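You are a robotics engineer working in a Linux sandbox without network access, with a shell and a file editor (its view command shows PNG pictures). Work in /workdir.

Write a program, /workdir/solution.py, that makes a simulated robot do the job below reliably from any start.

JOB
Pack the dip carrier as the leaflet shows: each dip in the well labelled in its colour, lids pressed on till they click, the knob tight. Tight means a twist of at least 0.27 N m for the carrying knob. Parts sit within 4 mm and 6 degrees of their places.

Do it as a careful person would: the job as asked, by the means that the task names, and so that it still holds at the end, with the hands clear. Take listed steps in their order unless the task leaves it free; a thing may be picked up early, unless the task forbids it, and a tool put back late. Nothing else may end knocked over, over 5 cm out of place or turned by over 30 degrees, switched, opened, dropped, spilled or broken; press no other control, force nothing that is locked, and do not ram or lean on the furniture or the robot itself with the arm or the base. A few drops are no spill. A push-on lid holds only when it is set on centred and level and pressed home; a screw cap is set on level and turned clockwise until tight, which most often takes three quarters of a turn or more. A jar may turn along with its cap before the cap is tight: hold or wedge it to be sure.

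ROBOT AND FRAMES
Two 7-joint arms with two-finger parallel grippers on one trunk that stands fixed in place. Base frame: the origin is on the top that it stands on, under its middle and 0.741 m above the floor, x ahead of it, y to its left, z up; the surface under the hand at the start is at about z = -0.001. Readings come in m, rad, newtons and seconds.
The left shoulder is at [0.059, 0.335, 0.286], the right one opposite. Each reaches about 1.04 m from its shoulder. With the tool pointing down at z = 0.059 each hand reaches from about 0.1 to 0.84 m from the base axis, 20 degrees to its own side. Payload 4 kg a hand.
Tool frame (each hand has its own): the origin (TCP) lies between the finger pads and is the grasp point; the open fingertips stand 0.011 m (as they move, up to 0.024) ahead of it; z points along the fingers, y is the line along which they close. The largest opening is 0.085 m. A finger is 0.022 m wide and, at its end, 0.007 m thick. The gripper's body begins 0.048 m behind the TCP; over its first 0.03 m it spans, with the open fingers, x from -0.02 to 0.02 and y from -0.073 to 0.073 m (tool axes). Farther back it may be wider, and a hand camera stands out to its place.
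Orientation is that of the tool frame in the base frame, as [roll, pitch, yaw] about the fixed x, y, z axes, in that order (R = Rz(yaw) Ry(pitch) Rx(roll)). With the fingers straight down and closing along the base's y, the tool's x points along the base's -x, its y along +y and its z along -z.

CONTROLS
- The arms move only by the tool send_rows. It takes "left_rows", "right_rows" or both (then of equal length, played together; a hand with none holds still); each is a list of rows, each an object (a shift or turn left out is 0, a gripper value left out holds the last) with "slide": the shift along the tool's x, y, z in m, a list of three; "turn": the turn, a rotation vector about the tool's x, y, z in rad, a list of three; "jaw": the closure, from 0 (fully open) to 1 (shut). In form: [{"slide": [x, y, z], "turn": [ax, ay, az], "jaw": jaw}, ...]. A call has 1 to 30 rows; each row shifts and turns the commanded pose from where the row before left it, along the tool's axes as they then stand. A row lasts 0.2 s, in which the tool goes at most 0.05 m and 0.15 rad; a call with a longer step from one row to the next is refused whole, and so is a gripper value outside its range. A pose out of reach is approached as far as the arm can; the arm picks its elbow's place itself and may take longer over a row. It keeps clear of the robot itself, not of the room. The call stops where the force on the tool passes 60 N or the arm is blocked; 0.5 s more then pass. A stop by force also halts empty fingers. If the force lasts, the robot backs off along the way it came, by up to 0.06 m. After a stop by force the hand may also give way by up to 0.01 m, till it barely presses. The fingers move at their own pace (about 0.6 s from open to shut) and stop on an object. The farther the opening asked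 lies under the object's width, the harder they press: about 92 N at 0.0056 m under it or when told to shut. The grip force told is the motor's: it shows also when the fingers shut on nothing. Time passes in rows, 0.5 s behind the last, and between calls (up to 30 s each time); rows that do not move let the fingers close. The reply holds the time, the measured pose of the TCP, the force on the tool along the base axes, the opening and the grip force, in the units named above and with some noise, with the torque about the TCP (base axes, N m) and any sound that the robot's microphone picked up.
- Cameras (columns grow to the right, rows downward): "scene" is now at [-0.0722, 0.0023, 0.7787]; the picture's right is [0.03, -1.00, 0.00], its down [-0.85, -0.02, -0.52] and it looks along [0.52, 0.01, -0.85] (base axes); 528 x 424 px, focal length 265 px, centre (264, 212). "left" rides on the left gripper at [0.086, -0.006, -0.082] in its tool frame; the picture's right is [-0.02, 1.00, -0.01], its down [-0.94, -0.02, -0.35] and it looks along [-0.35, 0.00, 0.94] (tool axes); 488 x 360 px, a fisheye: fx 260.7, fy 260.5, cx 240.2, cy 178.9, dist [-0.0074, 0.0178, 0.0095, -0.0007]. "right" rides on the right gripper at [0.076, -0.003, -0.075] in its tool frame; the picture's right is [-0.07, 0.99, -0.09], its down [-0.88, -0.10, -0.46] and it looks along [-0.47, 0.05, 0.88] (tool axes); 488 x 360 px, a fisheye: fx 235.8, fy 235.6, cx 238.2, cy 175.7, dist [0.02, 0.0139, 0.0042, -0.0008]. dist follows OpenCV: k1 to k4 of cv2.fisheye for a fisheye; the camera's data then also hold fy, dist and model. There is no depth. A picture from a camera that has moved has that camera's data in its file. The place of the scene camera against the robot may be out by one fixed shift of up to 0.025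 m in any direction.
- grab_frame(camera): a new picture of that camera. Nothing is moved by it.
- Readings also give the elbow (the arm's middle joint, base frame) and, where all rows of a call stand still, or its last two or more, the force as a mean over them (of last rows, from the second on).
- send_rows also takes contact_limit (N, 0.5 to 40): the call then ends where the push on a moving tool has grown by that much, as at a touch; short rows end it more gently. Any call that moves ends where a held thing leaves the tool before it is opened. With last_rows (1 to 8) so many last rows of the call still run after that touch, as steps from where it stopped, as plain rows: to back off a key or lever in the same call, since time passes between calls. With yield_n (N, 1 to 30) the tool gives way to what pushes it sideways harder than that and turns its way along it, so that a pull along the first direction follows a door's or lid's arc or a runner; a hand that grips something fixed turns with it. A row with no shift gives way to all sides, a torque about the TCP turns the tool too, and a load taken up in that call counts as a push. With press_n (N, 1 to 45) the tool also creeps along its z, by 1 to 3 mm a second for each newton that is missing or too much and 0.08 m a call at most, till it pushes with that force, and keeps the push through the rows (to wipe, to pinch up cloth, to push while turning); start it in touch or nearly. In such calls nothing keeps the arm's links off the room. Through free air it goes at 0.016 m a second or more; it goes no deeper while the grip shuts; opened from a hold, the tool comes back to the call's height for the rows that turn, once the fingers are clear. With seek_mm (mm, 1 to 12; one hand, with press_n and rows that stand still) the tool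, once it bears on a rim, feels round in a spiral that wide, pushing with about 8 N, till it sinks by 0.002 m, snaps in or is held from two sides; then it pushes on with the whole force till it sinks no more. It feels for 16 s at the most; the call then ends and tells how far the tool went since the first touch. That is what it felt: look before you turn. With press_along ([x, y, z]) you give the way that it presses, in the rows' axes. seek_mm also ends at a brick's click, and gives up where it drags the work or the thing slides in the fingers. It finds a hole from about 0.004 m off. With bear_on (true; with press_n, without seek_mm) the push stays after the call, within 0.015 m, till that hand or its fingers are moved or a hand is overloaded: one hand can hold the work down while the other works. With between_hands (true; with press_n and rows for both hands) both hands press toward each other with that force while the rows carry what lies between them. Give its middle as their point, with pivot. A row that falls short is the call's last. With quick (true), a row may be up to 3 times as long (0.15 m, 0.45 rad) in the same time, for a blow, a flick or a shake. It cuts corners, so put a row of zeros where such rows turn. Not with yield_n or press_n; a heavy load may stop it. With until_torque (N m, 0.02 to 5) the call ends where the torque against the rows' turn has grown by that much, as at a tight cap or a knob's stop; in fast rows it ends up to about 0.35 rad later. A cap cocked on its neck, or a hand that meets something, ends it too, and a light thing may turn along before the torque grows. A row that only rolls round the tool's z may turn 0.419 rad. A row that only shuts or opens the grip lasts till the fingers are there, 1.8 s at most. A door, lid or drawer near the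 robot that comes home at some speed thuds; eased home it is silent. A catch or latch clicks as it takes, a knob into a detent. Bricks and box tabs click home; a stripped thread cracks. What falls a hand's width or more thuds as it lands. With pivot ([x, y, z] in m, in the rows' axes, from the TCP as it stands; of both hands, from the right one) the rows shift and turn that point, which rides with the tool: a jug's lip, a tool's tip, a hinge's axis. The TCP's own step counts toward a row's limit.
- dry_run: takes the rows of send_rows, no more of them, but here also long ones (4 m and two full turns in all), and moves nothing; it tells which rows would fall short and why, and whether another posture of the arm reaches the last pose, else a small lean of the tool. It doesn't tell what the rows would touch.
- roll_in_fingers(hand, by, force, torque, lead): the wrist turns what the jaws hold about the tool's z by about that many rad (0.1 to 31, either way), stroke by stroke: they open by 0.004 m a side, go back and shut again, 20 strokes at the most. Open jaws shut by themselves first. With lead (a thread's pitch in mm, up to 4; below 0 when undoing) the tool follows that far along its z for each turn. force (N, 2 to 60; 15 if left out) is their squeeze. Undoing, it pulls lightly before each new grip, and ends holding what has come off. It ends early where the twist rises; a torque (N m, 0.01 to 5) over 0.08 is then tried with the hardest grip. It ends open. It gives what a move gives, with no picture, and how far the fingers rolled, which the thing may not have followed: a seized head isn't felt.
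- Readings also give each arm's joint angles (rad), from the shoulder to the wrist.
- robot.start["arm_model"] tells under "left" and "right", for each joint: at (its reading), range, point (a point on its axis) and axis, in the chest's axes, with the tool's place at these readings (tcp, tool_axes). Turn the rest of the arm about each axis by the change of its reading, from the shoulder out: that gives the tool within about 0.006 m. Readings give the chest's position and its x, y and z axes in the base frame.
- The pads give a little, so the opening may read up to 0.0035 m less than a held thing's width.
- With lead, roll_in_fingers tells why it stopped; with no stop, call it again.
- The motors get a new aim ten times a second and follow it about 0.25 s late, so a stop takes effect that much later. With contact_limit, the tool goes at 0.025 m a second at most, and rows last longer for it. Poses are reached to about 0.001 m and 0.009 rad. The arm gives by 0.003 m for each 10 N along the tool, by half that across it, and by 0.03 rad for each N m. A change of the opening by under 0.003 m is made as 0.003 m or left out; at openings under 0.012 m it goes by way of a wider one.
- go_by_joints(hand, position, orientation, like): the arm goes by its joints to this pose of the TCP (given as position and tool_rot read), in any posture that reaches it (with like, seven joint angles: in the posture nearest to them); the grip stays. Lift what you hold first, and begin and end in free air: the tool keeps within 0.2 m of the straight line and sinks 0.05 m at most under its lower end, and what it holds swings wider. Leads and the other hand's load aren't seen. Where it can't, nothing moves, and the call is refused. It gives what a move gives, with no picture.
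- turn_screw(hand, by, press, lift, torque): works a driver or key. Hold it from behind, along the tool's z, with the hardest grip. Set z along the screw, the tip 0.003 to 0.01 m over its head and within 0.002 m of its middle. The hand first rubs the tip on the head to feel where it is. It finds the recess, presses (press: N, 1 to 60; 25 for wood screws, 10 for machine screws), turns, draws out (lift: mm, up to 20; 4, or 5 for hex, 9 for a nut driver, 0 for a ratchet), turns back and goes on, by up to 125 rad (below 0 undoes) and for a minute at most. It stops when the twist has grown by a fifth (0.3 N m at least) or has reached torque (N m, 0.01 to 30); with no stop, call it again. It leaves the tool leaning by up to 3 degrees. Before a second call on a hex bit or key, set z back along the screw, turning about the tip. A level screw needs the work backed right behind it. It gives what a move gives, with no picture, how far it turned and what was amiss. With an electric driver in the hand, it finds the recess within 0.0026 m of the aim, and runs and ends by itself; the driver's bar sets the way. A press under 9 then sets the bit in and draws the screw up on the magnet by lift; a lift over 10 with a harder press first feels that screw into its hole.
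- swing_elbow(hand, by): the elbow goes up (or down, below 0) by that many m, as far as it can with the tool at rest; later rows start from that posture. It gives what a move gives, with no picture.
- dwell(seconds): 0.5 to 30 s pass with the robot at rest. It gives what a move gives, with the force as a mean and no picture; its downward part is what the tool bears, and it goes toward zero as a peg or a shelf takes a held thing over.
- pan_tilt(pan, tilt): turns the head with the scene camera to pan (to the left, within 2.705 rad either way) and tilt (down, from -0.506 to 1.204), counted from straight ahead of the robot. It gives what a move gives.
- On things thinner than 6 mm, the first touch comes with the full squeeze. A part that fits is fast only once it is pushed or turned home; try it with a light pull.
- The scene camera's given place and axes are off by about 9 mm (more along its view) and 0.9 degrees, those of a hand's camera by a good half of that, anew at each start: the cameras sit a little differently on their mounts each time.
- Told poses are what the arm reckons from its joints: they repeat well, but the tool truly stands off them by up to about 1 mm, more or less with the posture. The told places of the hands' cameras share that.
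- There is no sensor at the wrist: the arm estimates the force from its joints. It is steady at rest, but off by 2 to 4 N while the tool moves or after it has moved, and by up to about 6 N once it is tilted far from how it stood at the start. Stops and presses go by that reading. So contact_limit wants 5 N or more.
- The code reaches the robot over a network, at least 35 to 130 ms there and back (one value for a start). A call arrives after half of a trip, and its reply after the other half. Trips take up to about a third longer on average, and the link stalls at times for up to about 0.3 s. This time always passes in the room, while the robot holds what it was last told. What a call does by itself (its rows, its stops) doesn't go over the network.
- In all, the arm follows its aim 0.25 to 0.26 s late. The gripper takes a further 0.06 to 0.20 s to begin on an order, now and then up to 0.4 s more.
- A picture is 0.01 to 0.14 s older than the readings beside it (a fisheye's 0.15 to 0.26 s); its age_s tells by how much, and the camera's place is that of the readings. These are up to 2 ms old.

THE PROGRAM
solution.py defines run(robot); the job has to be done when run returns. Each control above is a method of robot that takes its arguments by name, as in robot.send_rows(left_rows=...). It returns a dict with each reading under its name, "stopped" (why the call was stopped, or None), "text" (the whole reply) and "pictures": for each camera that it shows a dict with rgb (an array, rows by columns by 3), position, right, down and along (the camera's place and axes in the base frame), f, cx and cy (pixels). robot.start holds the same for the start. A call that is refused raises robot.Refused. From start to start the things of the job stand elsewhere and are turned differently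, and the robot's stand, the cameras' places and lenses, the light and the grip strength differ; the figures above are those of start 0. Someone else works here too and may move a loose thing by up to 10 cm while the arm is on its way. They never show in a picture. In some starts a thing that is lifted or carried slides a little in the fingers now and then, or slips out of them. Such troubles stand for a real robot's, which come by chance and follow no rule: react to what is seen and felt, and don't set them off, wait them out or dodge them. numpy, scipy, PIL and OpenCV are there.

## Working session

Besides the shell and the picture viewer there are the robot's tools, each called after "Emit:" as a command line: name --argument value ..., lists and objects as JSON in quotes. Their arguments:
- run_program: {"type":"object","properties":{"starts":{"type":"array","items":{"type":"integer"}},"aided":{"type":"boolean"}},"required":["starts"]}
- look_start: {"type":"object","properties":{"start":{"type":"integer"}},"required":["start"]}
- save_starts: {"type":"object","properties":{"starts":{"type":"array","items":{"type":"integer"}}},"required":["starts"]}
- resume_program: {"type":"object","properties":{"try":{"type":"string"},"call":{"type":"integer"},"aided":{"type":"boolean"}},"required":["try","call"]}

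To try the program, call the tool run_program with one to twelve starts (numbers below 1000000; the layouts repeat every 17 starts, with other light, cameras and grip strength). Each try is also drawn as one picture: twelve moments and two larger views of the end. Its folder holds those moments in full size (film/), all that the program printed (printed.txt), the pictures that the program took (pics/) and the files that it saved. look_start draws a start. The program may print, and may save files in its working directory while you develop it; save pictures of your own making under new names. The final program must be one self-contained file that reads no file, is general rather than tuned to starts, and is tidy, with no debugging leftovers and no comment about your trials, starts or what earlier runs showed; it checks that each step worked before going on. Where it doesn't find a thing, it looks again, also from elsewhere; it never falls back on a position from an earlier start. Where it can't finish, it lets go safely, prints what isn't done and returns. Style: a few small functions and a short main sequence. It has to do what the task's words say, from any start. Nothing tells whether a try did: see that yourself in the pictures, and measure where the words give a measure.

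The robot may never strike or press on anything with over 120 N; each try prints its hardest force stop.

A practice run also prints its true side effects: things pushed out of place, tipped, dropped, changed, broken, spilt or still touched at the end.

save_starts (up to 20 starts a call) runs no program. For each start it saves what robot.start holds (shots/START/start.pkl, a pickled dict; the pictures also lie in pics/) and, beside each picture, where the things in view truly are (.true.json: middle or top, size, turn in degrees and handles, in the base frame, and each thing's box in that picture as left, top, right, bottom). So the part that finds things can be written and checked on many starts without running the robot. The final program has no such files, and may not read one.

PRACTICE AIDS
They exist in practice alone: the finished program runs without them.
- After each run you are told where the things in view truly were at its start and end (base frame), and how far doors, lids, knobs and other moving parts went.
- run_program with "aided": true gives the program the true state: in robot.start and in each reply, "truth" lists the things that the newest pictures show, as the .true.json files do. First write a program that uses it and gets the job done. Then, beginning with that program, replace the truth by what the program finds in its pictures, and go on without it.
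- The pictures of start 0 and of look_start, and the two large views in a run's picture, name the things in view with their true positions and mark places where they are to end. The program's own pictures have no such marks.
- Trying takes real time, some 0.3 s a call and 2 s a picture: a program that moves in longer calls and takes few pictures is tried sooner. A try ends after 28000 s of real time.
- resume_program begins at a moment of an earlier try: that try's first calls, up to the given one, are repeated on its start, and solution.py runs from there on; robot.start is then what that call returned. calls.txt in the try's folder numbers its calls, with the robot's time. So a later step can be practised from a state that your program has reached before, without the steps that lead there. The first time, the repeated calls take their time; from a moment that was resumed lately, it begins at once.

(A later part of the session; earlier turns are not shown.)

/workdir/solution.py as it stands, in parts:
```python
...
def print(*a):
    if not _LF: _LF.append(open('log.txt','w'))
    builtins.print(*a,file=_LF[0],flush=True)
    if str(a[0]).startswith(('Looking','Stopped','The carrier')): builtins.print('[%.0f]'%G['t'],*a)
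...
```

```bash
cd /workdir && for s in 1006 1002 1008 1004; do echo == $s; grep "pressed\|Looking\|press_home\|wring\| lid well" runs/057_start$s/log.txt | grep -v back_off | sed 's/ledge 0 dip lid//' | cut -c1-150; done; grep -B8 -A8 "did not click" runs/057_start1006/log.txt | cut -c1-200
```

```text
== 1006
[440 c273 v56] lid well 5 right [ 0.3669 -0.2018  0.0108] tilt 0.0 lean -0.0 cost 0.0  err [-0.1 -0.8  0.9] tilt 0
     pressed [0.3, -0.4, 0.7] seat -0.7 F 9.9 early 1 depth 14.3
[475 c299 v60] lid well 4 right [ 0.3373 -0.2993  0.011 ] tilt 0.0 lean -0.0 cost 0.0  err [ 0.3 -0.3  1. ] tilt 0
     pressed [-0.2, -0.8, 0.6] seat 0.5 F 10.7 early 1 depth 13.8
[510 c325 v64] lid well 0 right [ 0.4796 -0.3058  0.0106] tilt 0.0 lean -0.0 cost 0.0  err [-0.4 -0.8  0.6] tilt 0
     pressed [-2.1, -3.8, 13.7] seat 0.3 F 6.2 early 0 depth 3.1
[555 c359 v68] lid well 3 right [ 0.4371 -0.3731  0.0106] tilt 0.0 lean -0.0 cost 0.0  err [ 0.1 -1.1  0.7] tilt 0
Looking again, since press doubted on purpose.
[621 c399 v77] lid well 3 right [0.2785 0.0226 0.0379] tilt 0.0 lean 0.1 cost 0.5  err [ 1.5 -0.4 -0.1] tilt 0
     pressed [-1.7, -4.3, 16.9] seat 0.1 F 8.2 early 0 depth 3.1
[668 c433 v81] lid well 2 right [ 0.2895 -0.3857  0.0108] tilt 0.0 lean -0.1 cost 0.7  err [-0.5 -0.7  0.8] tilt 0
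Looking again, since a lid did not click.
[736 c480 v90] lid well 1 right [ 0.4613 -0.1989  0.0109] tilt 0.0 lean -0.0 cost 0.1  err [ 0.3 -0.9  0.9] tilt 0
     pressed [-1.6, -4.1, 12.2] seat -1.1 F 6.0 early 0 depth 3.2
[802 c520 v94] lid well 2 left [0.2733 0.147  0.0117] tilt 24.2 lean -0.4 cost 1.3  err [0.4 0.2 0.2] tilt 25
     pressed [-1.1, 1.5, 17.3] seat -0.6 F 7.6 early 0 depth 2.9
     wring 0.36 [0.37] ('rel', 118.0, 'carrier', -86.0, [0.349, 0.028])
     wring 0.57 [0.62, 0.73] ('rel', 124.0, 'carrier', -86.0, [0.349, 0.028])
     wring 0.51 [0.52] ('rel', 126.0, 'carrier', -86.0, [0.349, 0.028])
== 1002
[414 c283 v56] lid well 4 right [ 0.3296 -0.2267  0.019 ] tilt 0.0 lean -0.0 cost 0.0  err [ 0.6 -0.7  0.4] tilt 0
     pressed [-4.6, -3.5, 37.1] seat -1.6 F 9.3 early 0 depth 3.1
[462 c319 v60] lid well 5 right [ 0.4055 -0.2791  0.0194] tilt 0.0 lean -0.0 cost 0.5  err [ 0.5 -0.1  0.7] tilt 0
     pressed [-4.5, -4.5, 41.5] seat 0.7 F 12.6 early 0 depth 3.1
[508 c354 v64] lid well 3 right [ 0.3695 -0.4613  0.0166] tilt 17.4 lean -0.0 cost 0.9  err [-0.3 -0.9  1.2] tilt 17
     pressed [-3.7, -4.5, 43.3] seat -0.3 F 13.5 early 0 depth 3.0
[562 c392 v68] lid well 2 right [ 0.2899 -0.4592  0.015 ] tilt 14.2 lean -0.0 cost 0.5  err [-0.1 -0.   0.5] tilt 14
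Looking again, since press doubted on purpose.
[626 c430 v77] lid well 2 right [ 0.2707 -0.0325  0.0439] tilt 0.0 lean -0.0 cost 0.0  err [0.7 0.5 1.3] tilt 0
     pressed [-3.8, -5.6, 46.3] seat -0.0 F 12.8 early 0 depth 2.9
[694 c477 v81] lid well 0 right [ 0.1965 -0.4346  0.0161] tilt 18.3 lean -0.3 cost 1.7  err [ 0.1 -0.3  0.7] tilt 17
Looking again, since stopped in row 9 (right hand): the held thing left the tool; the commanded pose is now the measured one.
[743 c510 v89] lid well 0 right [ 0.3699 -0.3036  0.0194] tilt 0.0 lean -0.0 cost 0.0  err [-0.1 -0.6  0.8] tilt 0
     pressed [-3.5, -5.4, 45.8] seat 0.9 F 10.8 early 0 depth 3.1
[803 c551 v93] lid well 1 right [ 0.1988 -0.299   0.0197] tilt 0.0 lean -0.4 cost 1.8  err [ 0.8 -0.   1.1] tilt 0
     pressed [-4.0, -4.6, 41.6] seat 0.9 F 12.7 early 0 depth 3.5
     wring 0.03 [-0.14, -0.15, -0.22, -0.19, -0.17, -0.14] ('rel', 40.0, 'carrier', 5.0, [0.33, -0.061])
     wring 0.39 [0.12, 0.04, 0.17, 0.28, 0.18, 0.03] ('rel', 94.0, 'carrier', 5.0, [0.33, -0.061])
     wring 0.47 [-0.01, -0.02, 0.05, 0.16, 0.21, 0.13] ('rel', 94.0, 'carrier', 5.0, [0.33, -0.061])
     wring 0.50 [0.3, 0.27, 0.15, 0.34, 0.28, 0.4] ('rel', 97.0, 'carrier', 4.0, [0.329, -0.062])
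== 1008
[455 c293 v64] lid well 5 right [ 0.4533 -0.2896  0.0124] tilt 0.0 lean -0.0 cost 0.0  err [1.3 0.4 0.1] tilt 0
     pressed [-2.4, -1.3, 16.6] seat -0.7 F 7.9 early 0 depth 2.2
[495 c322 v68] lid well 4 right [ 0.4096 -0.2017  0.012 ] tilt 0.0 lean -0.0 cost 0.0  err [ 0.6  0.3 -0.3] tilt 0
     pressed [-4.7, -5.2, 28.7] seat 0.3 F 11.6 early 0 depth 2.4
[539 c355 v72] lid well 3 right [ 0.3184 -0.2666  0.0123] tilt 0.0 lean -0.0 cost 0.3  err [ 1.4  0.4 -0.1] tilt 0
     pressed [-1.4, -3.9, 34.0] seat 0.6 F 11.8 early 0 depth 2.7
[591 c392 v76] lid well 0 right [ 0.2841 -0.1649  0.0109] tilt 13.8 lean -0.2 cost 1.0  err [0.3 1.  0.7] tilt 15
Looking again, since press doubted on purpose.
[652 c428 v85] lid well 0 right [0.4221 0.0174 0.0431] tilt 0.0 lean -0.0 cost 0.6  err [1.1 0.4 0.7] tilt 0
     pressed [-5.6, -5.6, 41.7] seat 1.4 F 10.2 early 0 depth 2.8
[712 c468 v89] lid well 2 right [ 0.2549 -0.3464  0.0063] tilt 0.0 lean -0.4 cost 2.1  err [ 0.9 -0.4 -2. ] tilt 10
     pressed [-4.6, -6.3, 30.5] seat -1.2 F 8.3 early 0 depth 2.6
[763 c505 v93] lid well 1 right [ 0.5463 -0.2659  0.0108] tilt 15.6 lean 0.6 cost 4.8  err [0.8 0.2 0.7] tilt 15
     pressed [-3.7, -4.2, 26.4] seat 0.6 F 10.2 early 0 depth 2.5
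     wring 0.01 [0.05, 0.01, 0.08, 0.17, 0.11, 0.08] ('rel', 123.0, 'carrier', -89.0, [0.344, 0.015])
     wring 0.00 [0.06, -0.03, -0.08, -0.02, -0.04, -0.08] ('rel', 282.0, 'carrier', -89.0, [0.344, 0.015])
     wring 0.47 [0.48] ('rel', 51.0, 'carrier', -89.0, [0.344, 0.015])
     wring 0.65 [0.62, 0.62, 0.69] ('rel', 58.0, 'carrier', -89.0, [0.344, 0.014])
== 1004
[374 c252 v56] lid well 3 left [ 0.2924 -0.0934  0.0121] tilt 0.0 lean -0.0 cost 0.0  err [-0.6 -0.4 -0.6] tilt 0
     pressed [0.4, -0.9, 0.9] seat 0.1 F 10.8 early 1 depth 11.8
[404 c277 v60] lid well 4 left [ 0.402  -0.082   0.0114] tilt 0.0 lean -0.0 cost 0.0  err [-1.   0.  -1.3] tilt 0
     pressed [0.9, -1.0, -0.8] seat -0.1 F 8.3 early 1 depth 12.8
[451 c308 v64] lid well 5 right [ 0.4132 -0.18    0.0129] tilt 0.0 lean -0.0 cost 0.0  err [-0.8 -0.   0.2] tilt 0
     pressed [0.2, -1.0, -1.4] seat 1.8 F 8.9 early 1 depth 11.6
[484 c334 v68] lid well 2 right [ 0.3626 -0.2496  0.0132] tilt 0.0 lean -0.0 cost 0.0  err [-0.4 -0.6  0.5] tilt 0
     pressed [-0.5, 0.2, -1.4] seat 0.2 F 7.2 early 1 depth 12.4
[521 c361 v72] lid well 0 right [ 0.4934 -0.2607  0.0136] tilt 0.0 lean -0.0 cost 0.0  err [-0.6 -0.7  0.9] tilt 0
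Looking again, since press doubted on purpose.
[593 c404 v81] lid well 0 left [0.4632 0.1605 0.037 ] tilt 0.0 lean -0.0 cost 0.3  err [-0.8 -0.5 -0.7] tilt 0
     pressed [0.6, 0.1, 0.5] seat -0.9 F 7.7 early 1 depth 12.4
[637 c433 v85] lid well 1 right [ 0.2977 -0.2228  0.0133] tilt 0.0 lean -0.0 cost 0.6  err [-0.3 -0.8  0.6] tilt 0
     pressed [-0.5, 0.1, -1.5] seat 0.5 F 5.0 early 1 depth 12.2
     wring 0.79 [0.43, 0.43, 0.5] ('rel', 140.0, 'carrier', -109.0, [0.413, 0.114])
     wring 0.76 [0.77] ('rel', 141.0, 'carrier', -109.0, [0.412, 0.114])
     seated True contact -0.7 [2.5 0.7 0.4] 0.0 dip lid err [ 1.7 -0.5 -0.3] tilt 0
[621 c399 v77] lid well 3 right [0.2785 0.0226 0.0379] tilt 0.0 lean 0.1 cost 0.5 ledge 0 dip lid err [ 1.5 -0.4 -0.1] tilt 0
     grip -0.7 mm 17.5 N
     inhand [-0.1  0.2  0. ] deg [-0.1  2.2 -0. ] before: err [ 0.4  0.4 -0. ] tilt 1 after: err [ 0.6  0.5 -0.1] tilt 1
     pressed [-1.7, -4.3, 16.9] seat 0.1 F 8.2 early 0 depth 3.1
[668 c433 v81] lid well 2 right [ 0.2895 -0.3857  0.0108] tilt 0.0 lean -0.1 cost 0.7 ledge 0 dip lid err [-0.5 -0.7  0.8] tilt 0
     grip -0.3 mm 17.8 N
     inhand [ 0.1  0.3 -0.2] deg [-0.4 -1.5  0. ] before: err [ 0.4 -1.   0.5] tilt 0 after: err [ 0.7 -1.1  0.7] tilt 0
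Looking again, since a lid did not click.
carrier Carrier(centre=array([0.3489, 0.0267, 0.0097]), yaw=np.float64(0.07238994436617943), scale=np.float64(1.0171416628013106))
survey v88 [0.3102 0.0866] [('lid', 274, 146, 10, 0.49, 24)]
[736 c480 v90] lid well 1 right [ 0.4613 -0.1989  0.0109] tilt 0.0 lean -0.0 cost 0.1 ledge 0 dip lid err [ 0.3 -0.9  0.9] tilt 0
     grip -0.7 mm 17.2 N
     inhand [0.3 0.2 0.6] deg [-0.2 -2.1 -0. ] before: err [-0.3 -0.   0.9] tilt 0 after: err [-0.2 -0.3  0.3] tilt 0
     pressed [-1.6, -4.1, 12.2] seat -1.1 F 6.0 early 0 depth 3.2
[802 c520 v94] lid well 2 left [0.2733 0.147  0.0117] tilt 24.2 lean -0.4 cost 1.3 ledge 0 dip lid err [0.4 0.2 0.2] tilt 25
     grip 0.1 mm 17.1 N
```

```bash
cd /workdir && sed -n 433,460p runs/057_start1006/calls.txt | awk '{printf "%s:%s%s ", $1,$2,($4=="send_rows"?"":"("$4")")}'; cat > dev/probe.py <<'EOF'
def run(robot):
    print([l for l in robot.start["text"].splitlines() if not l.startswith(("left", "chest", "head", "right_joint", "right_elbow"))])
    seen = {}
    for cam in ("scene", "right"):
        for t in robot.grab_frame(camera=cam).get("truth") or []:
            seen[t["name"], tuple(t["centre"])] = t
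    for t in seen.values():
        if "lid" in t["name"] or "curry" in t["name"]:
            print({k: v for k, v in t.items() if k not in ("box", "boxes", "size")})
EOF
cp dev/probe.py solution.py
```

```text
433:668.3 434:669.8 435:670.6 436:671.4 437:672.2 438:673.8 439:676.4 440:679.2 441:679.4(grab_frame) 442:680.2 443:681.1 444:681.9 445:683.2 446:684.8 447:686.6 448:688.1 449:689.1 450:690.1 451:691.9 452:693.4 453:695.0 454:696.2 455:697.4 456:698.7 457:699.9 458:701.5 459:703.1 460:705.2 
```

```bash
cd /workdir && cat dev/probe.py | tail -40 && cat build.sh && wc -l src/* && ls
```

```text
def run(robot):
    print([l for l in robot.start["text"].splitlines() if not l.startswith(("left", "chest", "head", "right_joint", "right_elbow"))])
    seen = {}
    for cam in ("scene", "right"):
        for t in robot.grab_frame(camera=cam).get("truth") or []:
            seen[t["name"], tuple(t["centre"])] = t
    for t in seen.values():
        if "lid" in t["name"] or "curry" in t["name"]:
            print({k: v for k, v in t.items() if k not in ("box", "boxes", "size")})
cd /workdir; cat src/a_base.py src/b_vision.py src/c_arm.py src/d_plan.py src/e_find.py src/f_job.py $1 > solution.py; python3 -c "import solution"; wc -l solution.py
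  238 src/a_base.py
  333 src/b_vision.py
  166 src/c_arm.py
  156 src/d_plan.py
  152 src/e_find.py
  382 src/f_job.py
 1427 total
build.sh
dev
inj.sh
lg.sh
lgs.sh
pics
runs
shots
solution.py
src
start0
tools_truth.py
```

```bash
cd /workdir && cat src/f_job.py
```

```text
# ---------------------------------------------------------------- handling parts

FINGER_GAP = 0.012  # how much wider than a part the fingers pass it
MEETING_POINT = np.array([0.43, 0.0, 0.27])


def plan_rest(bench, part, arm, hold):
    """The stance and the place for standing a part on a board: the handiest free and level one where a part was laid out."""
    def option(home):
        top = home.bottom + part.kind.height * part.scale * UP
        taken = any(norm((top - other.top)[:2]) < 1.1 * (part.kind.radius + other.kind.radius)
                    for other in bench.loose if other is not part)
        penalty = 30 * norm(home.axis[:2]) + IMPOSSIBLE * taken
        return bench.stance(arm, hold, top, UP, part.width + FINGER_GAP, penalty=lambda *pose: penalty), top

    return min(map(option, bench.homes), key=lambda each: each[0].cost)


def plan_grasp(bench, part, arms):
    """The grasp that is best both where a part lies and where it goes: its seat, or a board if it has to be stood up."""
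    def cost(stance):
        arm, hold = stance.arm, stance.hold
        goal = plan_rest(bench, part, arm, hold)[0] if part.toppled else bench.stance(arm, hold, bench.seat(part), UP, opening)
        return stance.cost + goal.cost + 8 * (arm is not bench.nearest(part.top))

    opening, leans = part.width + FINGER_GAP, np.arange(-0.7, 1.25 if part.toppled else 0.75, 0.1)
    stances = [bench.stance(arm, Hold.grasping(part, lean), part.top, part.axis, opening) for arm, lean in product(arms, leans)]
    best = min(stances, key=cost)
    return best, cost(best)


def reach_round(bench, part, stance, views=()):
    """Bring the open fingers round a part, after a last look at it."""
    arm, way = stance.arm, stance.pose(part.top, part.axis)[1][:, 2]
    bench.travel(arm, stance.pose(part.top - 0.045 * way, part.axis), FULL_OPENING, 0.12)
    remeasure(part, [*views, arm.picture()])
    arm.line(*stance.pose(part.top - 0.032 * way, part.axis), opening=part.width + FINGER_GAP, settle=True)
    if arm.feel(0.032, 7, 0.005, way) < 0.028:
        raise Setback(f"the fingers met something beside the {part.kind.name}")


def grip(arm, part):
    """Close a little farther each time till the fingers just press: the dips' cups crack under a firm grip."""
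    for further in np.arange(5) * 0.0004:
        arm.jaws(part.width - part.kind.squeeze - further)
        if arm.steady("gripper_force") > (1.2 if part.kind is POT else 8):
            hold = Hold.found(part, *arm.pose)
            return replace(hold, offset=hold.offset * (1, 0, 1))
        arm.jaws(part.width + 0.004)
    raise Setback(f"the fingers closed on no {part.kind.name}")


def let_go(arm, part):
    """Open the jaws by degrees, since a thin rim may cling to a pad, and rise."""
    for gap in (0.003, 0.0065, 0.01):
        arm.release(part.width + gap)
    arm.back_off(0.055)


def take_aim(bench, part, arm, hold):
    """Carry a part to just short of its seat, and measure both. Returns the stance and the seat."""
    for _ in range(3):
        stance = bench.stance(arm, hold, bench.seat(part), UP, part.width + FINGER_GAP)
        position, axes = stance.pose(bench.carrier.point(part.well, STUD_TOP + part.kind.height + 0.012))
        bench.travel(arm, (position - 0.045 * level(stance.heading), axes), height=position[2])
        view = arm.picture()
        carrier = fit_carrier(view, bench.carrier, bench.vacant(POT))
        if carrier:
            bench.note_carrier(carrier)
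            return replace(stance, hold=seen_hold(view, part, hold)), seen_seat(bench, view, part)
        find_carrier(bench, arm, opening=None)
    raise Setback("the carrier cannot be made out")


def seen_hold(view, part, hold):
    """How a part sits in the fingers now; it may have slid down or swung a little."""
    position, axes = view.arm.pose
    held = replace(part, top=position + axes @ hold.offset, axis=axes @ hold.axis)
    found = fit_part([view], held, (0.0004, 0.0004, 0.002, 0.02, 0.08), axes, 20)
    if found.support < 0.5 and not view.arm.holds_something():
        raise Slip(f"the {part.kind.name} is no longer in the fingers")
    return Hold.found(found, position, axes) if found.support > 0.3 else hold


def seen_seat(bench, view, part):
    """Where a part's top has to go; a lid follows its dip, which has some play in the well."""
    seat = bench.seat(part)
    if part.kind is LID:
        pot = Part(POT, part.scale, bench.carrier.point(part.well, POT.seat))
        pot = fit_part([view], pot, (0.003, 0.003, 1e-4, 0.003, 0.003))
        if pot.support < 0.3:
            raise Setback("the dip for this lid cannot be made out")
        seat[:2] = pot.top[:2]
    return seat


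def set_on(bench, part, arm, hold):
    """Lower a held part on its seat, trying a little to each side if it catches. Returns whether it was felt to go down."""
    entry = part.kind.entry * part.scale
    beyond, force = {POT: (0.002, 6), LID: (0.004, 20)}.get(part.kind, (0.005, 6))
    for aside in [np.zeros(3), *(0.002 * level(np.radians([0, 180, 90, 270])))]:
        stance, seat = take_aim(bench, part, arm, hold)
        position, axes = stance.pose(seat + entry * UP + rot(stance.heading * UP) @ aside)
        arm.line(np.append(position[:2], arm.aim[0][2]), axes)
        arm.line(position, step=0.015, settle=True)
        if arm.feel(entry + beyond, force) > entry - 0.0035 or bench.clicked:
            part.top, part.axis, part.beside = seat, UP, ()
            return True
        arm.rise(0.03, step=0.01)
        hold = stance.hold
    return False


def hand_over(bench, part, giver, hold):
    """Turn a held part over: the other hand takes it from the far side, jaws crosswise. Returns that hand and its hold."""
    taker, hold, turned = bench.other(giver), seen_hold(giver.picture(), part, hold), replace(part, shape=part.kind)
    way, new_hold = (giver.shoulder - taker.shoulder) / norm(giver.shoulder - taker.shoulder), Hold.grasping(turned, 0)
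    far_end = MEETING_POINT - part.kind.height * part.scale * way
    giving = bench.stance(giver, hold, MEETING_POINT, way, penalty=lambda _, axes: axes[:, 2, 0]).pose(MEETING_POINT, way)
    taking = bench.stance(taker, new_hold, far_end, -way, penalty=lambda _, axes: -40 * abs(axes[:, 2, 1])).pose(far_end, -way)
    bench.travel(giver, (giving[0] + 0.1 * way, giving[1]))
    giver.parked = True
    try:
        bench.travel(taker, (taking[0] - 0.1 * way, taking[1]), turned.width + FINGER_GAP)
        giver.line(*giving, settle=True)
        taker.line(taking[0] - 0.03 * way, settle=True)
        taker.feel(0.03, 7, 0.005, way)
        grip(taker, turned)
        giver.release(part.width + FINGER_GAP)
    finally:
        with suppress(Setback):
            giver.line(giver.aim[0] + 0.1 * way)
        bench.park(giver)
    part.shape = turned.shape
    return taker, new_hold


def put_down(bench, part, arm, hold):
    """Stand a held part on a board."""
    stance, top = plan_rest(bench, part, arm, hold)
    bench.travel(arm, stance.pose(top + 0.02 * UP))
    arm.feel(0.022)
    part.top, part.axis, part.beside = top, UP, ()
    if part.toppled:
        part.shape = KNOB
    let_go(arm, part)


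def is_seated(bench, part):
    error = part.top - bench.seat(part)
    return norm(error[:2]) < 0.004 and -0.012 < error[2] < 0.0035 and norm(part.axis[:2]) < 0.13


def move_to_seat(bench, part, stance, views):
    """Pick a part up and set it on. One that lies the wrong way up is only stood right on a board; then False is returned."""
    arm = stance.arm
    reach_round(bench, part, stance, views)
    hold = grip(arm, part)
    bench.heard.clear()
    try:
        arm.rise(0.03, step=0.01)
        if part.shape is UPTURNED_KNOB:
            arm, hold = hand_over(bench, part, arm, hold)
        elif not part.toppled:
            if set_on(bench, part, arm, hold):
                let_go(arm, part)
                return True
            if part.kind is not LID or bench.missing(LID):
                raise Setback(f"the {part.kind.name} does not go down on its seat")
            arm, hold = hand_over(bench, part, arm, hold)
        put_down(bench, part, arm, hold)
        return False
    except Setback:
        if arm.holds_something():
            put_down(bench, part, arm, hold)
        else:
            bench.loose.remove(part)
        raise


def confirm_seated(bench, arm, part):
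    arm.jaws(FULL_OPENING)
    found = fit_part([arm.picture()], part, (0.001, 0.001, 0.002, 0.1, 0.1))
    if found.support < 0.3 or not is_seated(bench, found):
        raise Setback(f"the {part.kind.name} is not seen on its seat")


def press_home(bench, arm, lid):
    """Push on the middle of a lid with the fingertips, harder and harder, till it clicks.
    The push must not let up meanwhile: a mere tap can make a lid click without taking it all the way down."""
    if bench.clicked:
        return
    opening, twist = 0.02, arm.polar(*arm.aim)[3]
    holds = [Hold.leaning([0, 0, fingertip(opening)], lean) for lean in (0, 0.1, -0.1, 0.2, -0.2)]
    stance = min((bench.stance(arm, hold, lid.top, UP, opening, twist) for hold in holds), key=lambda each: each.cost)
    bench.travel(arm, stance.pose(lid.top + 0.045 * UP), opening, 0.09)
    arm.rise(-0.039, step=0.015, settle=True)
    unloaded, over_dip = np.array(arm.read("force")), arm.pose[0][2] - 0.011
    for _ in range(20):
        push = arm.read("force") - unloaded
        if bench.clicked or push[2] > 48 or arm.pose[0][2] < over_dip:
            break
        with suppress(Setback):
            arm.line(arm.aim[0] + [*(0.0001 * push[:2]), -0.004 if push[2] < 38 else -0.002], step=0.002)
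    arm.back_off(0.05)
    if not bench.clicked:
        raise Setback("a lid did not click")


def plan_bracing(bench, arm):
    """The best point between two wells for a hand to bear on, leaning out of the other hand's way; and its stance."""
    def option(outward):
        def penalty(positions, axes):
            crowding = np.maximum(0.5 - norm(positions - WRIST_TO_TCP * axes[..., 2] - bench.other(arm).shoulder), 0)
            askew = abs(wrap(bearing(axes[..., 0]) - bearing(outward)))
            return 30 * crowding + 5 * askew + IMPOSSIBLE * (askew > 0.5)

        point = bench.carrier.centre + 0.106 * bench.carrier.scale * outward
        return point, bench.stance(arm, Hold.leaning([0.011, 0, fingertip(0)], -0.62), point + 0.002 * UP, UP, 0, None, penalty)

    return min((option(bench.carrier.outward(well + 0.5)) for well in WELLS), key=lambda each: each[1].cost)


def brace_carrier(bench, arm):
    """Hold the carrier down with one hand's fingertips, so that it cannot turn along with the knob."""
    point, stance = plan_bracing(bench, arm)
    bench.travel(arm, stance.pose(point + 0.06 * UP), 0.0, 0.17)
    if abs(arm.feel(0.07, 7, 0.005) - 0.06) > 0.006:
        raise Setback("the carrier's rim is not felt where it was")
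    down = (-UP @ arm.aim[1]).tolist()
    arm.send([{}] * 8, press_n=25, press_along=down, bear_on=True)
    arm.parked = True


def wring(arm, knob, squeeze):
    """Grip the knob and turn in small steps till it resists well. Returns the twist that goes when the jaws open."""
    start, slack = arm.aim, arm.read("ft_torque")[2]
    with suppress(Slip):
        arm.jaws(knob.width - squeeze)
        for _ in range(6):
            arm.roll(0.08)
            if arm.read("ft_torque")[2] - slack > TIGHT_TORQUE + 0.1:
                break
    loaded = arm.read("ft_torque")[2]
    arm.release(knob.width + FINGER_GAP)
    twist = loaded - arm.read("ft_torque")[2]
    arm.line(*start)
    return twist


def is_tight(arm, knob):
    """Whether the knob stands the full twist in two grips. These get harder, in case it is the pads that give."""
    twists = [0.0]
    for squeeze in (0.0035, 0.0045, 0.006, 0.01):
        twists = sorted([*twists, wring(arm, knob, squeeze)])
        if twists[-2] > TIGHT_TORQUE or twists[-1] < 0.2:
            break
    return twists[-2] > TIGHT_TORQUE


def turn_down(arm, knob, braced):
    """Turn the knob stroke by stroke till it is tight. That is tried with the jaws square to the braced point,
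    where the two hands leave the carrier no way to swing out."""
    position, axes = arm.aim
    square = (bearing(axes[:, 0]) - bearing(braced - position) - 0.15) % np.pi

    def rolled():
        return (turn_between(axes, arm.aim[1])[2] + 0.5) % (2 * np.pi) - 0.5

    def roll_to(angle):
        arm.roll(angle - rolled())
        arm.line(position, axes @ rot(angle * UP))

    for _ in range(22):
        resisted = False
        with suppress(Slip):
            arm.jaws(knob.width - KNOB.squeeze)
            resisted = arm.roll(4.0, until_torque=0.3)
        arm.release(knob.width + FINGER_GAP)
        position = position - THREAD_LEAD * rolled() * UP
        if resisted:
            roll_to(square)
            if is_tight(arm, knob):
                return
        roll_to(0.0)
    raise Setback("the knob does not get tight")


def screw_tight(bench, _, knob):
    """Turn the knob tight with one hand while the other holds the carrier, and see that it is down on the disc."""
    stances = [bench.stance(arm, Hold.grasping(knob, 0), knob.top, twist=2.25) for arm in bench.arms]
    stance = min(stances, key=lambda each: each.cost + plan_bracing(bench, bench.other(each.arm))[1].cost)
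    arm, helper = stance.arm, bench.other(stance.arm)
    views = inspect(bench, arm, knob)
    try:
        brace_carrier(bench, helper)
        reach_round(bench, knob, stance, views)
        turn_down(arm, knob, helper.aim[0])
    finally:
        for each in (arm, helper):
            each.back_off(0.06)
            bench.park(each)
    knob.top = expected = bench.carrier.point(None, DISC.seat + KNOB.height)
    inspect(bench, arm, knob)
    if knob.top[2] > expected[2] + 0.003:
        raise Setback("the knob is not down on the keeper disc")


# ---------------------------------------------------------------- the job

def choose_part(bench, kind):
    """The loose part to go on with: one that is on the carrier already, else the handiest one with none on top of it."""
    def effort(part):
        under = any(norm((other.top - part.top)[:2]) < 0.9 * part.width and other.top[2] > part.top[2] for other in bench.loose)
        away = norm(part.top - bench.carrier.centre) > 0.14
        return plan_grasp(bench, part, bench.arms)[1] + 60 * (away + under) - 10 * IMPOSSIBLE * is_seated(bench, part)

    if not bench.stock(kind):
        raise Setback(f"no loose {kind.name} is to be seen")
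    for part in bench.stock(kind):
        part.well = choose_well(bench, part)
    return min(bench.stock(kind), key=effort)


def pack_next(bench, kind):
    """Bring a loose part of a kind to its place and make it fast."""
    part = choose_part(bench, kind)
    for _ in range(3):
        arm = plan_grasp(bench, part, bench.arms)[0].arm
        views = inspect(bench, arm, part)
        part.well = choose_well(bench, part)
        in_place = is_seated(bench, part) and (kind is not LID or bench.clicked)
        if in_place or move_to_seat(bench, part, plan_grasp(bench, part, [arm])[0], views):
            {LID: press_home, KNOB: screw_tight}.get(kind, confirm_seated)(bench, arm, part)
            return bench.note_packed(part)
    raise Setback(f"the {kind.name} cannot be turned the right way up")


def recover(bench, kind):
    """After a setback: draw the hand back and see how things stand now."""
    arm = min(bench.arms, key=lambda each: each.parked)
    place = bench.middle if arm.parked else arm.aim[0] * (1, 1, 0)
    arm.back_off(0.05)
    find_carrier(bench, arm)
    search(bench, kind, [place])


def pack_one(bench, kind):
    for attempt in range(ATTEMPTS):
        try:
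            if attempt:
                recover(bench, kind)
            return pack_next(bench, kind)
        except Setback as setback:
            print(f"Looking again, since {setback}.")
    raise Setback(f"a {kind.name} could not be packed in {ATTEMPTS} attempts")


def get_bearings(bench):
    """Find the carrier, calibrate both cameras on it, and find the parts on the two boards."""
    find_layout(bench)
    for arm in bench.arms:
        calibrate_camera(bench, arm)
    for kind in (LID, POT):
        search(bench, kind)
    bench.homes = [replace(part) for part in bench.loose]


def run(robot):
    bench = Bench(robot)
    try:
        get_bearings(bench)
        for kind in KINDS:
            while bench.vacant(kind):
                pack_one(bench, kind)
        print("The carrier is packed and its knob is tight.")
    except Setback as trouble:
        missing = [f"{len(bench.vacant(kind))} x {kind.name}" for kind in KINDS if bench.vacant(kind)]
        print(f"Stopped, since {trouble}. Not done: {', '.join(missing)}.")
    for arm in bench.arms:
        if not arm.parked:
            arm.back_off(0.08)
```

```bash
cd /workdir && cat src/c_arm.py src/d_plan.py
```

```text
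# ---------------------------------------------------------------- moving one arm

class Arm:
    """One arm with its gripper and camera. `aim` is the pose that the rows have commanded so far."""

    def __init__(self, robot, side, heard):
        self.robot, self.side, self.heard, self.reply = robot, side, heard, robot.start
        self.shoulder = np.add(robot.start["chest position"], robot.start["arm_model"][side]["point"][1])
        self.sense = robot.start["arm_model"][side]["axis"][0][2]  # which way the first and the last joint count
        self.aim = self.pose
        self.mount = np.zeros(6)  # shift and turn of the camera against its told place
        self.parked = False

    def read(self, name):
        return self.reply[f"{self.side}_{name}"]

    @property
    def pose(self):
        return np.array(self.read("position")), Rotation.from_euler("xyz", self.read("tool_rot")).as_matrix()

    def picture(self):
        return View(self.listen(self.robot.grab_frame(camera=self.side))["pictures"][self.side], self)

    def listen(self, reply):
        self.heard.extend(line for line in reply["text"].splitlines() if line.startswith("heard"))
        return reply

    def move(self, control, **arguments):
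        """Call a control. Returns whether a limit that was asked for ended the move; any other stop is a setback."""
        try:
            self.reply = reply = self.listen(control(**arguments))
        except self.robot.Refused as reason:
            self.aim = self.pose
            raise Refusal(f"a move was refused ({reason})") from reason
        stop = reply["stopped"] or next((line for line in reply["text"].splitlines() if "out of reach" in line), None)
        if stop and "asked" not in stop:
            self.aim = self.pose
            raise (Slip if "left the tool" in stop else Setback)(stop)
        return bool(stop)

    def send(self, rows, **options):
        return any(self.move(self.robot.send_rows, **{f"{self.side}_rows": rows[first:first + 30]}, **options)
                   for first in range(0, len(rows), 30))

    def follow(self, poses, opening=None, settle=False, **options):
        """Go through poses, one row each; `settle` lets the arm come to rest, as for a picture."""
        rows = [{"slide": (a[1].T @ (b[0] - a[0])).tolist(), "turn": turn_between(a[1], b[1]).tolist()}
                for a, b in zip([self.aim] + poses, poses)]
        if opening is not None:
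            rows[0]["jaw"] = max(0.0, 1 - opening / FULL_OPENING)
        self.aim = poses[-1]
        stopped = self.send(rows + [{}] * 2 * settle, **options)
        if settle and not stopped:
            (told, told_axes), (real, real_axes) = self.aim, self.pose
            trust = 1.0 if norm(real - told) > 0.003 else 0.3
            self.aim = told + trust * (real - told), told_axes @ rot(0.2 * turn_between(told_axes, real_axes))
        return stopped

    def line(self, position, axes=None, step=0.03, **options):
        start, start_axes = self.aim
        turn = np.zeros(3) if axes is None else turn_between(start_axes, axes)
        count = int(max(norm(position - start) / step, norm(turn) / 0.14)) + 1
        shares = np.arange(1, count + 1) / count
        return self.follow([(start + t * (position - start), start_axes @ rot(t * turn)) for t in shares], **options)

    def rise(self, by, **options):
        return self.line(self.aim[0] + by * UP, **options)

    def roll(self, by, **options):
        """Turn the hand about its own axis."""
        (position, axes), angles = self.aim, np.linspace(0, by, int(abs(by) / 0.14) + 2)
        stopped = self.follow([(position, axes @ rot(angle * UP)) for angle in angles[1:]], **options)
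        if stopped:
            self.aim = self.pose
        return stopped

    def feel(self, by, force=6.0, step=0.003, way=-UP):
        """Go on until something is touched. Returns how far the tool really went."""
        (start, axes), told = self.aim, self.pose[0]
        if self.line(start + by * way, step=step, contact_limit=force):
            self.aim = start + (self.pose[0] - start) @ way * way, axes
        return (self.pose[0] - told) @ way

    def jaws(self, opening):
        self.send([{"jaw": float(np.clip(1 - opening / FULL_OPENING, 0, 1))}, {}])

    def release(self, opening):
        """Open the jaws; parting from a thing may stop the first attempt."""
        for _ in range(2):
            with suppress(Setback):
                return self.jaws(opening)

    def steady(self, name):
        """The mean of a reading over a moment at rest."""
        values = []
        for _ in range(3):
            with suppress(Slip):
                self.send([{}])
            values.append(self.read(name))
        return np.mean(values, 0)

    def holds_something(self):
        return self.steady("gripper_force") > 0.8

    def back_off(self, by):
        """Rise with nothing held; parting from a thing that both fingers touched may stop the first attempt."""
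        goal = np.append(self.aim[0][:2], self.pose[0][2] + by)
        for _ in range(2):
            with suppress(Setback):
                return self.line(goal, step=0.012)

    def polar(self, position, axes):
        """A pose as the wrist's distance and bearing from the shoulder, the TCP's height, the wrist's twist, the lean."""
        wrist = position - WRIST_TO_TCP * axes[..., 2] - self.shoulder
        upright = Rotation.from_matrix(axes @ FINGERS_DOWN)
        heading = 2 * np.arctan2(*upright.as_quat()[..., 2:].T)
        lean = (Rotation.from_rotvec(np.multiply.outer(-heading, UP)) * upright).as_rotvec()
        return np.array([norm(wrist[..., :2]), bearing(wrist), position[..., 2], wrap(heading - bearing(wrist)), *lean.T[:2]])

    def from_polar(self, distance, azimuth, height, twist, *lean):
        axes = rot((azimuth + twist) * UP) @ rot([*lean, 0]) @ FINGERS_DOWN
        position = self.shoulder + distance * level(azimuth) + WRIST_TO_TCP * axes[:, 2]
        return np.append(position[:2], height), axes

    def arc(self, pose, height):
        """Poses that lead up to a height, round the shoulder and down to a pose, never through the wrist's end stop."""
        start, end = self.polar(*self.aim), self.polar(*pose)
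        twist = self.sense * self.read("joint angles")[6]
        start[3] = twist + wrap(start[3] - twist) if abs(start[3]) > 2.6 else start[3]
        stations = np.array([start, start, end, end])
        stations[1:3, 2] = np.maximum(stations[1:3, 2], height)
        above = stations[1:3, 2] + WRIST_TO_TCP - self.shoulder[2]
        stations[1:3, 0] = np.minimum(stations[1:3, 0], np.sqrt(0.722 ** 2 - above ** 2))
        poses = []
        for a, b in zip(stations, stations[1:]):
            out, round_, up, twist, *lean = b - a
            way = norm([out, round_ * max(a[0], b[0]), up]) + WRIST_TO_TCP * (
                norm(lean) + abs(round_ + twist) * max(norm(a[4:]), norm(b[4:])))
            count = int(np.ceil(max(way / 0.04, (np.hypot(round_ + twist, norm(lean))) / 0.125) - 1e-6))
            poses += [self.from_polar(*(a + (b - a) * (i + 1) / count)) for i in range(count)]
        return poses or [pose]

    def raise_elbow(self):
        """Bring the elbow up again if it has sagged aside, provided that the hand is well clear of the bench."""
        joints, (position, axes) = self.read("joint angles"), self.aim
        if abs(joints[2]) > 0.5 and position[2] > 0.115:
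            upright = [float(self.sense * self.polar(position, axes)[1]), joints[1], 0.0, *joints[3:]]
            with suppress(Refusal):
                self.move(self.robot.go_by_joints, hand=self.side, position=position.tolist(), like=upright,
                          orientation=Rotation.from_matrix(axes).as_euler("xyz").tolist())

    def sweep(self, poses, opening=None):
        """Follow a long way in stretches, keeping the elbow up."""
        for first in range(0, len(poses), 10):
            self.raise_elbow()
            self.follow(poses[first:first + 10], opening, settle=first + 10 >= len(poses))

    def elbow(self, wrist):
        """Where the raised elbow stands for some places of the wrist."""
        reach = norm(wrist - self.shoulder)
        slope = np.arcsin((wrist - self.shoulder)[:, 2] / reach)
        slope += np.arccos(np.clip((UPPER_ARM ** 2 + reach ** 2 - FOREARM ** 2) / (2 * UPPER_ARM * reach), -1, 1))
        outward = level(bearing(wrist - self.shoulder))
        return self.shoulder + UPPER_ARM * (np.cos(slope)[:, None] * outward + np.outer(np.sin(slope), UP))


# ---------------------------------------------------------------- the bench and the ways over it

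@dataclass
class Stance:
    """An arm's way to stand at a point."""
    arm: Arm
    hold: Hold
    heading: float
    cost: float

    def pose(self, point, axis=UP):
        if self.cost >= IMPOSSIBLE:
            raise Setback(f"the {self.arm.side} arm cannot get to a place")
        return self.hold.pose(point, self.heading, axis)


class Bench:
    """What is known of the things on the bench, and collision-free moves among them."""

    def __init__(self, robot):
        self.heard = []     # the sounds since a part was last picked up or made fast
        self.arms = [Arm(robot, side, self.heard) for side in ("left", "right")]
        self.carrier = None
        self.labels = None  # the colour of each well's label
        self.middle = None  # the middle of the layout, on the table between the two boards
        self.back = None    # the level direction from there toward the leaflet
        self.boards = {}    # for each kind of part, the middle of the board that it is laid out on
        self.homes = []     # the parts as they were laid out
        self.loose = []
        self.packed = []
        self.surveys = 0

    @property
    def table(self):
        return self.carrier.point(None, -CARRIER_THICKNESS)[2]

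    @property
    def clicked(self):
        return any("snap" in sound for sound in self.heard)

    def is_sunk(self, part):
        """Whether a part would reach into the table or the carrier."""
        carrier = self.carrier
        points = np.concatenate([ring(end, 0.7 * part.kind.radius, part.axis)[0] for end in (part.top, part.bottom)])
        apart = [norm((points - carrier.point(well))[:, :2]) / carrier.scale for well in (None, *WELLS)]
        on_carrier = (apart[0] < CARRIER_RADIUS - 0.004) & (np.min(apart[1:], 0) > WELL_RADIUS)
        return any(points[:, 2] < np.where(on_carrier, carrier.centre[2], self.table) - 0.006)

    def nearest(self, point):
        return min(self.arms, key=lambda arm: norm(arm.shoulder - point) + 0.15 * arm.parked)

    def seat(self, part):
        return self.carrier.point(part.well, part.kind.seat)

    def vacant(self, kind):
        """The wells that still lack a part of this kind; None stands for the stud."""
        taken = [part.well for part in self.packed if part.kind is kind]
        return [well for well in (WELLS if kind in (POT, LID) else [None]) if well not in taken]

    def stock(self, kind):
        return [part for part in self.loose if part.kind is kind]

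    def missing(self, kind):
        return len(self.vacant(kind)) - len(self.stock(kind))

    def note_carrier(self, carrier):
        self.carrier = carrier
        for part in self.packed:
            part.top = self.seat(part)

    def note_packed(self, part):
        self.loose.remove(part)
        self.packed.append(part)
        self.heard.clear()

    def other(self, arm):
        return self.arms[arm is self.arms[0]]

    def obstacles(self, arm, target):
        """Upright cylinders as rows of x, y, top and radius: the robot, the carrier, and all parts but those at the target."""
        carrier, other = self.carrier, self.other(arm)
        rows = [(0, 0, 1, 0.07), (*arm.shoulder, 0.05), (*other.shoulder[:2], 1, 0.1)]
        rows += [(*other.aim[0][:2], 1, 0.1)] if other.parked else []
        rows += [(*carrier.point(None, top), radius * carrier.scale)
                 for top, radius in ((0, CARRIER_RADIUS), (COLLAR_TOP, 0.011), (STUD_TOP, 0.006))]
        for part in self.loose + self.packed:
            rows += part.cylinders() if norm((part.top - target)[:2]) > 0.01 else part.beside
        return np.array(rows)

    def clearance(self, arm, positions, axes, opening, target):
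        """For each tool pose, the room toward things on the bench, and toward the leaning leaflet and the walls."""
        points = positions[:, None] + hand_points(opening) @ np.swapaxes(axes, 1, 2)
        things = self.obstacles(arm, target)
        apart = points[:, :, None] - things[:, :3]
        room = np.maximum(norm(apart[..., :2]) - things[:, 3], apart[..., 2]).min((1, 2))
        room = np.minimum(room, points[:, FINGERTIP_POINTS:, 2].min(1) - self.table - BOARD_THICKNESS)
        elbows = arm.elbow(positions - WRIST_TO_TCP * axes[..., 2])[:, None] + ring(0, 0.05, count=8)[0]
        points = np.concatenate([points, elbows], 1) - self.middle
        aside, behind = abs(points @ np.cross(UP, self.back)), points @ self.back
        limit = np.minimum(0.158 + 0.53 * points[..., 2] + np.clip(aside - 0.26, 0, 0.06), ROOM_BEHIND)
        return room, np.minimum(limit - behind, ROOM_ASIDE - aside).min(1)

    def stance(self, arm, hold, point, axis=UP, opening=FULL_OPENING, twist=None, penalty=lambda *pose: 0):
        """The heading at which an arm stands best at a point: within reach, clear, near a wished twist, at low penalty."""
        headings = np.arange(48) * np.pi / 24
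        positions, axes = hold.pose(point, headings, axis)
        wrists = positions - WRIST_TO_TCP * axes[..., 2]
        reach, straightness = norm(wrists - arm.shoulder), ((wrists - arm.elbow(wrists)) * axes[..., 2]).sum(1) / FOREARM
        distance, azimuth, _, twists, *_ = arm.polar(positions, axes)
        room, room_around = self.clearance(arm, positions, axes, opening, point)
        cost = (0.15 * twists ** 2 if twist is None else abs(twists - twist)) + 3 * abs(hold.axis[0])
        cost += norm(axes[:, :2, 2]) + 15 * abs(axes[:, 2, 1]) + penalty(positions, axes)
        cost += 300 * np.maximum(0.012 - room, 0) + 20 * (room < 0) + 100 * np.maximum(0.03 - room_around, 0)
        cost += 40 * np.maximum(0.28 - reach, 0) + 40 * np.maximum(reach - 0.69, 0) + 20 * np.maximum(0.22 - distance, 0)
        cost += IMPOSSIBLE * ((reach < 0.255) | (reach > 0.712) | (distance < 0.12) | (abs(azimuth) > 2.2) | (abs(twists) > 2.5))
        cost += IMPOSSIBLE * ((room < -0.008) | (room_around < -0.01) | (straightness < np.cos(1.9)))
        return Stance(arm, hold, headings[cost.argmin()], cost.min())

    def travel(self, arm, pose, opening=None, height=0.15):
        """Take a hand to a pose by way of a height, or higher where that is needed to pass the leaflet."""
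        if not self.other(arm).parked:
            self.park(self.other(arm))
        arm.parked = False
        for extra in (0, 0.04, 0.08, 0.14):
            path = arm.arc(pose, height + extra)
            _, room = self.clearance(arm, *map(np.array, zip(arm.aim, *path)), FULL_OPENING, pose[0])
            if room.min() >= min(0.02, room[0], room[-1]):
                break
        arm.sweep(path, opening)

    def park(self, arm):
        """Fold an arm high up, and swing it as far from the carrier as the room to either side allows."""
        centre = self.carrier.centre
        azimuths = bearing(centre - arm.shoulder) + np.outer([-1, 1], np.linspace(0, 2.4, 17))
        poses = [arm.from_polar(0.23, azimuth, 0.4, 0, 0, 0) for azimuth in azimuths.ravel()]
        positions, axes = map(np.array, zip(*poses))
        room = np.minimum(*self.clearance(arm, positions, axes, FULL_OPENING, centre))
        barred = np.minimum.accumulate(room.reshape(2, -1), 1).ravel() < min(0.02, room[0] - 0.005)
        apart = norm((positions - centre)[:, :2]) + 0.3 * norm((positions - self.other(arm).shoulder)[:, :2])
        arm.sweep(arm.arc(poses[np.argmax(apart + 4 * np.minimum(room, 0.06) - IMPOSSIBLE * barred)], 0.26))
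        arm.parked = True

    def look(self, arm, point, offset, lean=0.0, twist=None, opening=FULL_OPENING, earlier=()):
        """Take a picture with a point at an offset in the tool's frame, from another place than some earlier ones."""
        def crowding(positions, axes):
            return sum(100 * np.maximum(0.1 - norm(positions + axes @ HAND_CAMERA - view.eye), 0) for view in earlier)

        leans = lean + np.array([0, 0.15, -0.15, 0.3, -0.3, 0.45, -0.45, 0.6, -0.6, -0.8])
        stances = [self.stance(arm, Hold.leaning(offset, each), point, twist=twist, penalty=crowding) for each in leans]
        costs = [s.cost - 4 * abs(np.sin(each)) + 6 * abs(each - lean) for s, each in zip(stances, leans)]
        pose = stances[np.argmin(costs)].pose(point)
        near = norm(pose[0] - arm.aim[0]) < 0.12 and norm(turn_between(arm.aim[1], pose[1])) < 0.5
        self.travel(arm, pose, opening, 0.12 if near else 0.15)
        return arm.picture()
```

```bash
cd /workdir && ls runs | tail -12; sed -n 438,470p runs/057_start1006/calls.txt | cut -c1-260
```

```text
049_start1006
050_start1006
051_start1006
052_start1006
053_start1006
054_start1006
055_start1006
056_start1006
057_start1002
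057_start1004
057_start1006
057_start1008
438 673.8 s send_rows
439 676.4 s send_rows
440 679.2 s send_rows
441 679.4 s grab_frame
442 680.2 s send_rows
443 681.1 s send_rows
444 681.9 s send_rows
445 683.2 s send_rows
446 684.8 s send_rows
447 686.6 s send_rows
448 688.1 s send_rows
449 689.1 s send_rows
450 690.1 s send_rows
451 691.9 s send_rows
452 693.4 s send_rows
453 695.0 s send_rows
454 696.2 s send_rows
455 697.4 s send_rows
456 698.7 s send_rows
457 699.9 s send_rows
458 701.5 s send_rows
459 703.1 s send_rows
460 705.2 s send_rows
461 705.3 s grab_frame
462 707.8 s send_rows
463 708.0 s grab_frame
464 710.0 s send_rows
465 710.1 s grab_frame
466 712.8 s send_rows
467 714.2 s send_rows
468 714.4 s grab_frame
469 716.8 s send_rows
470 717.0 s grab_frame
```

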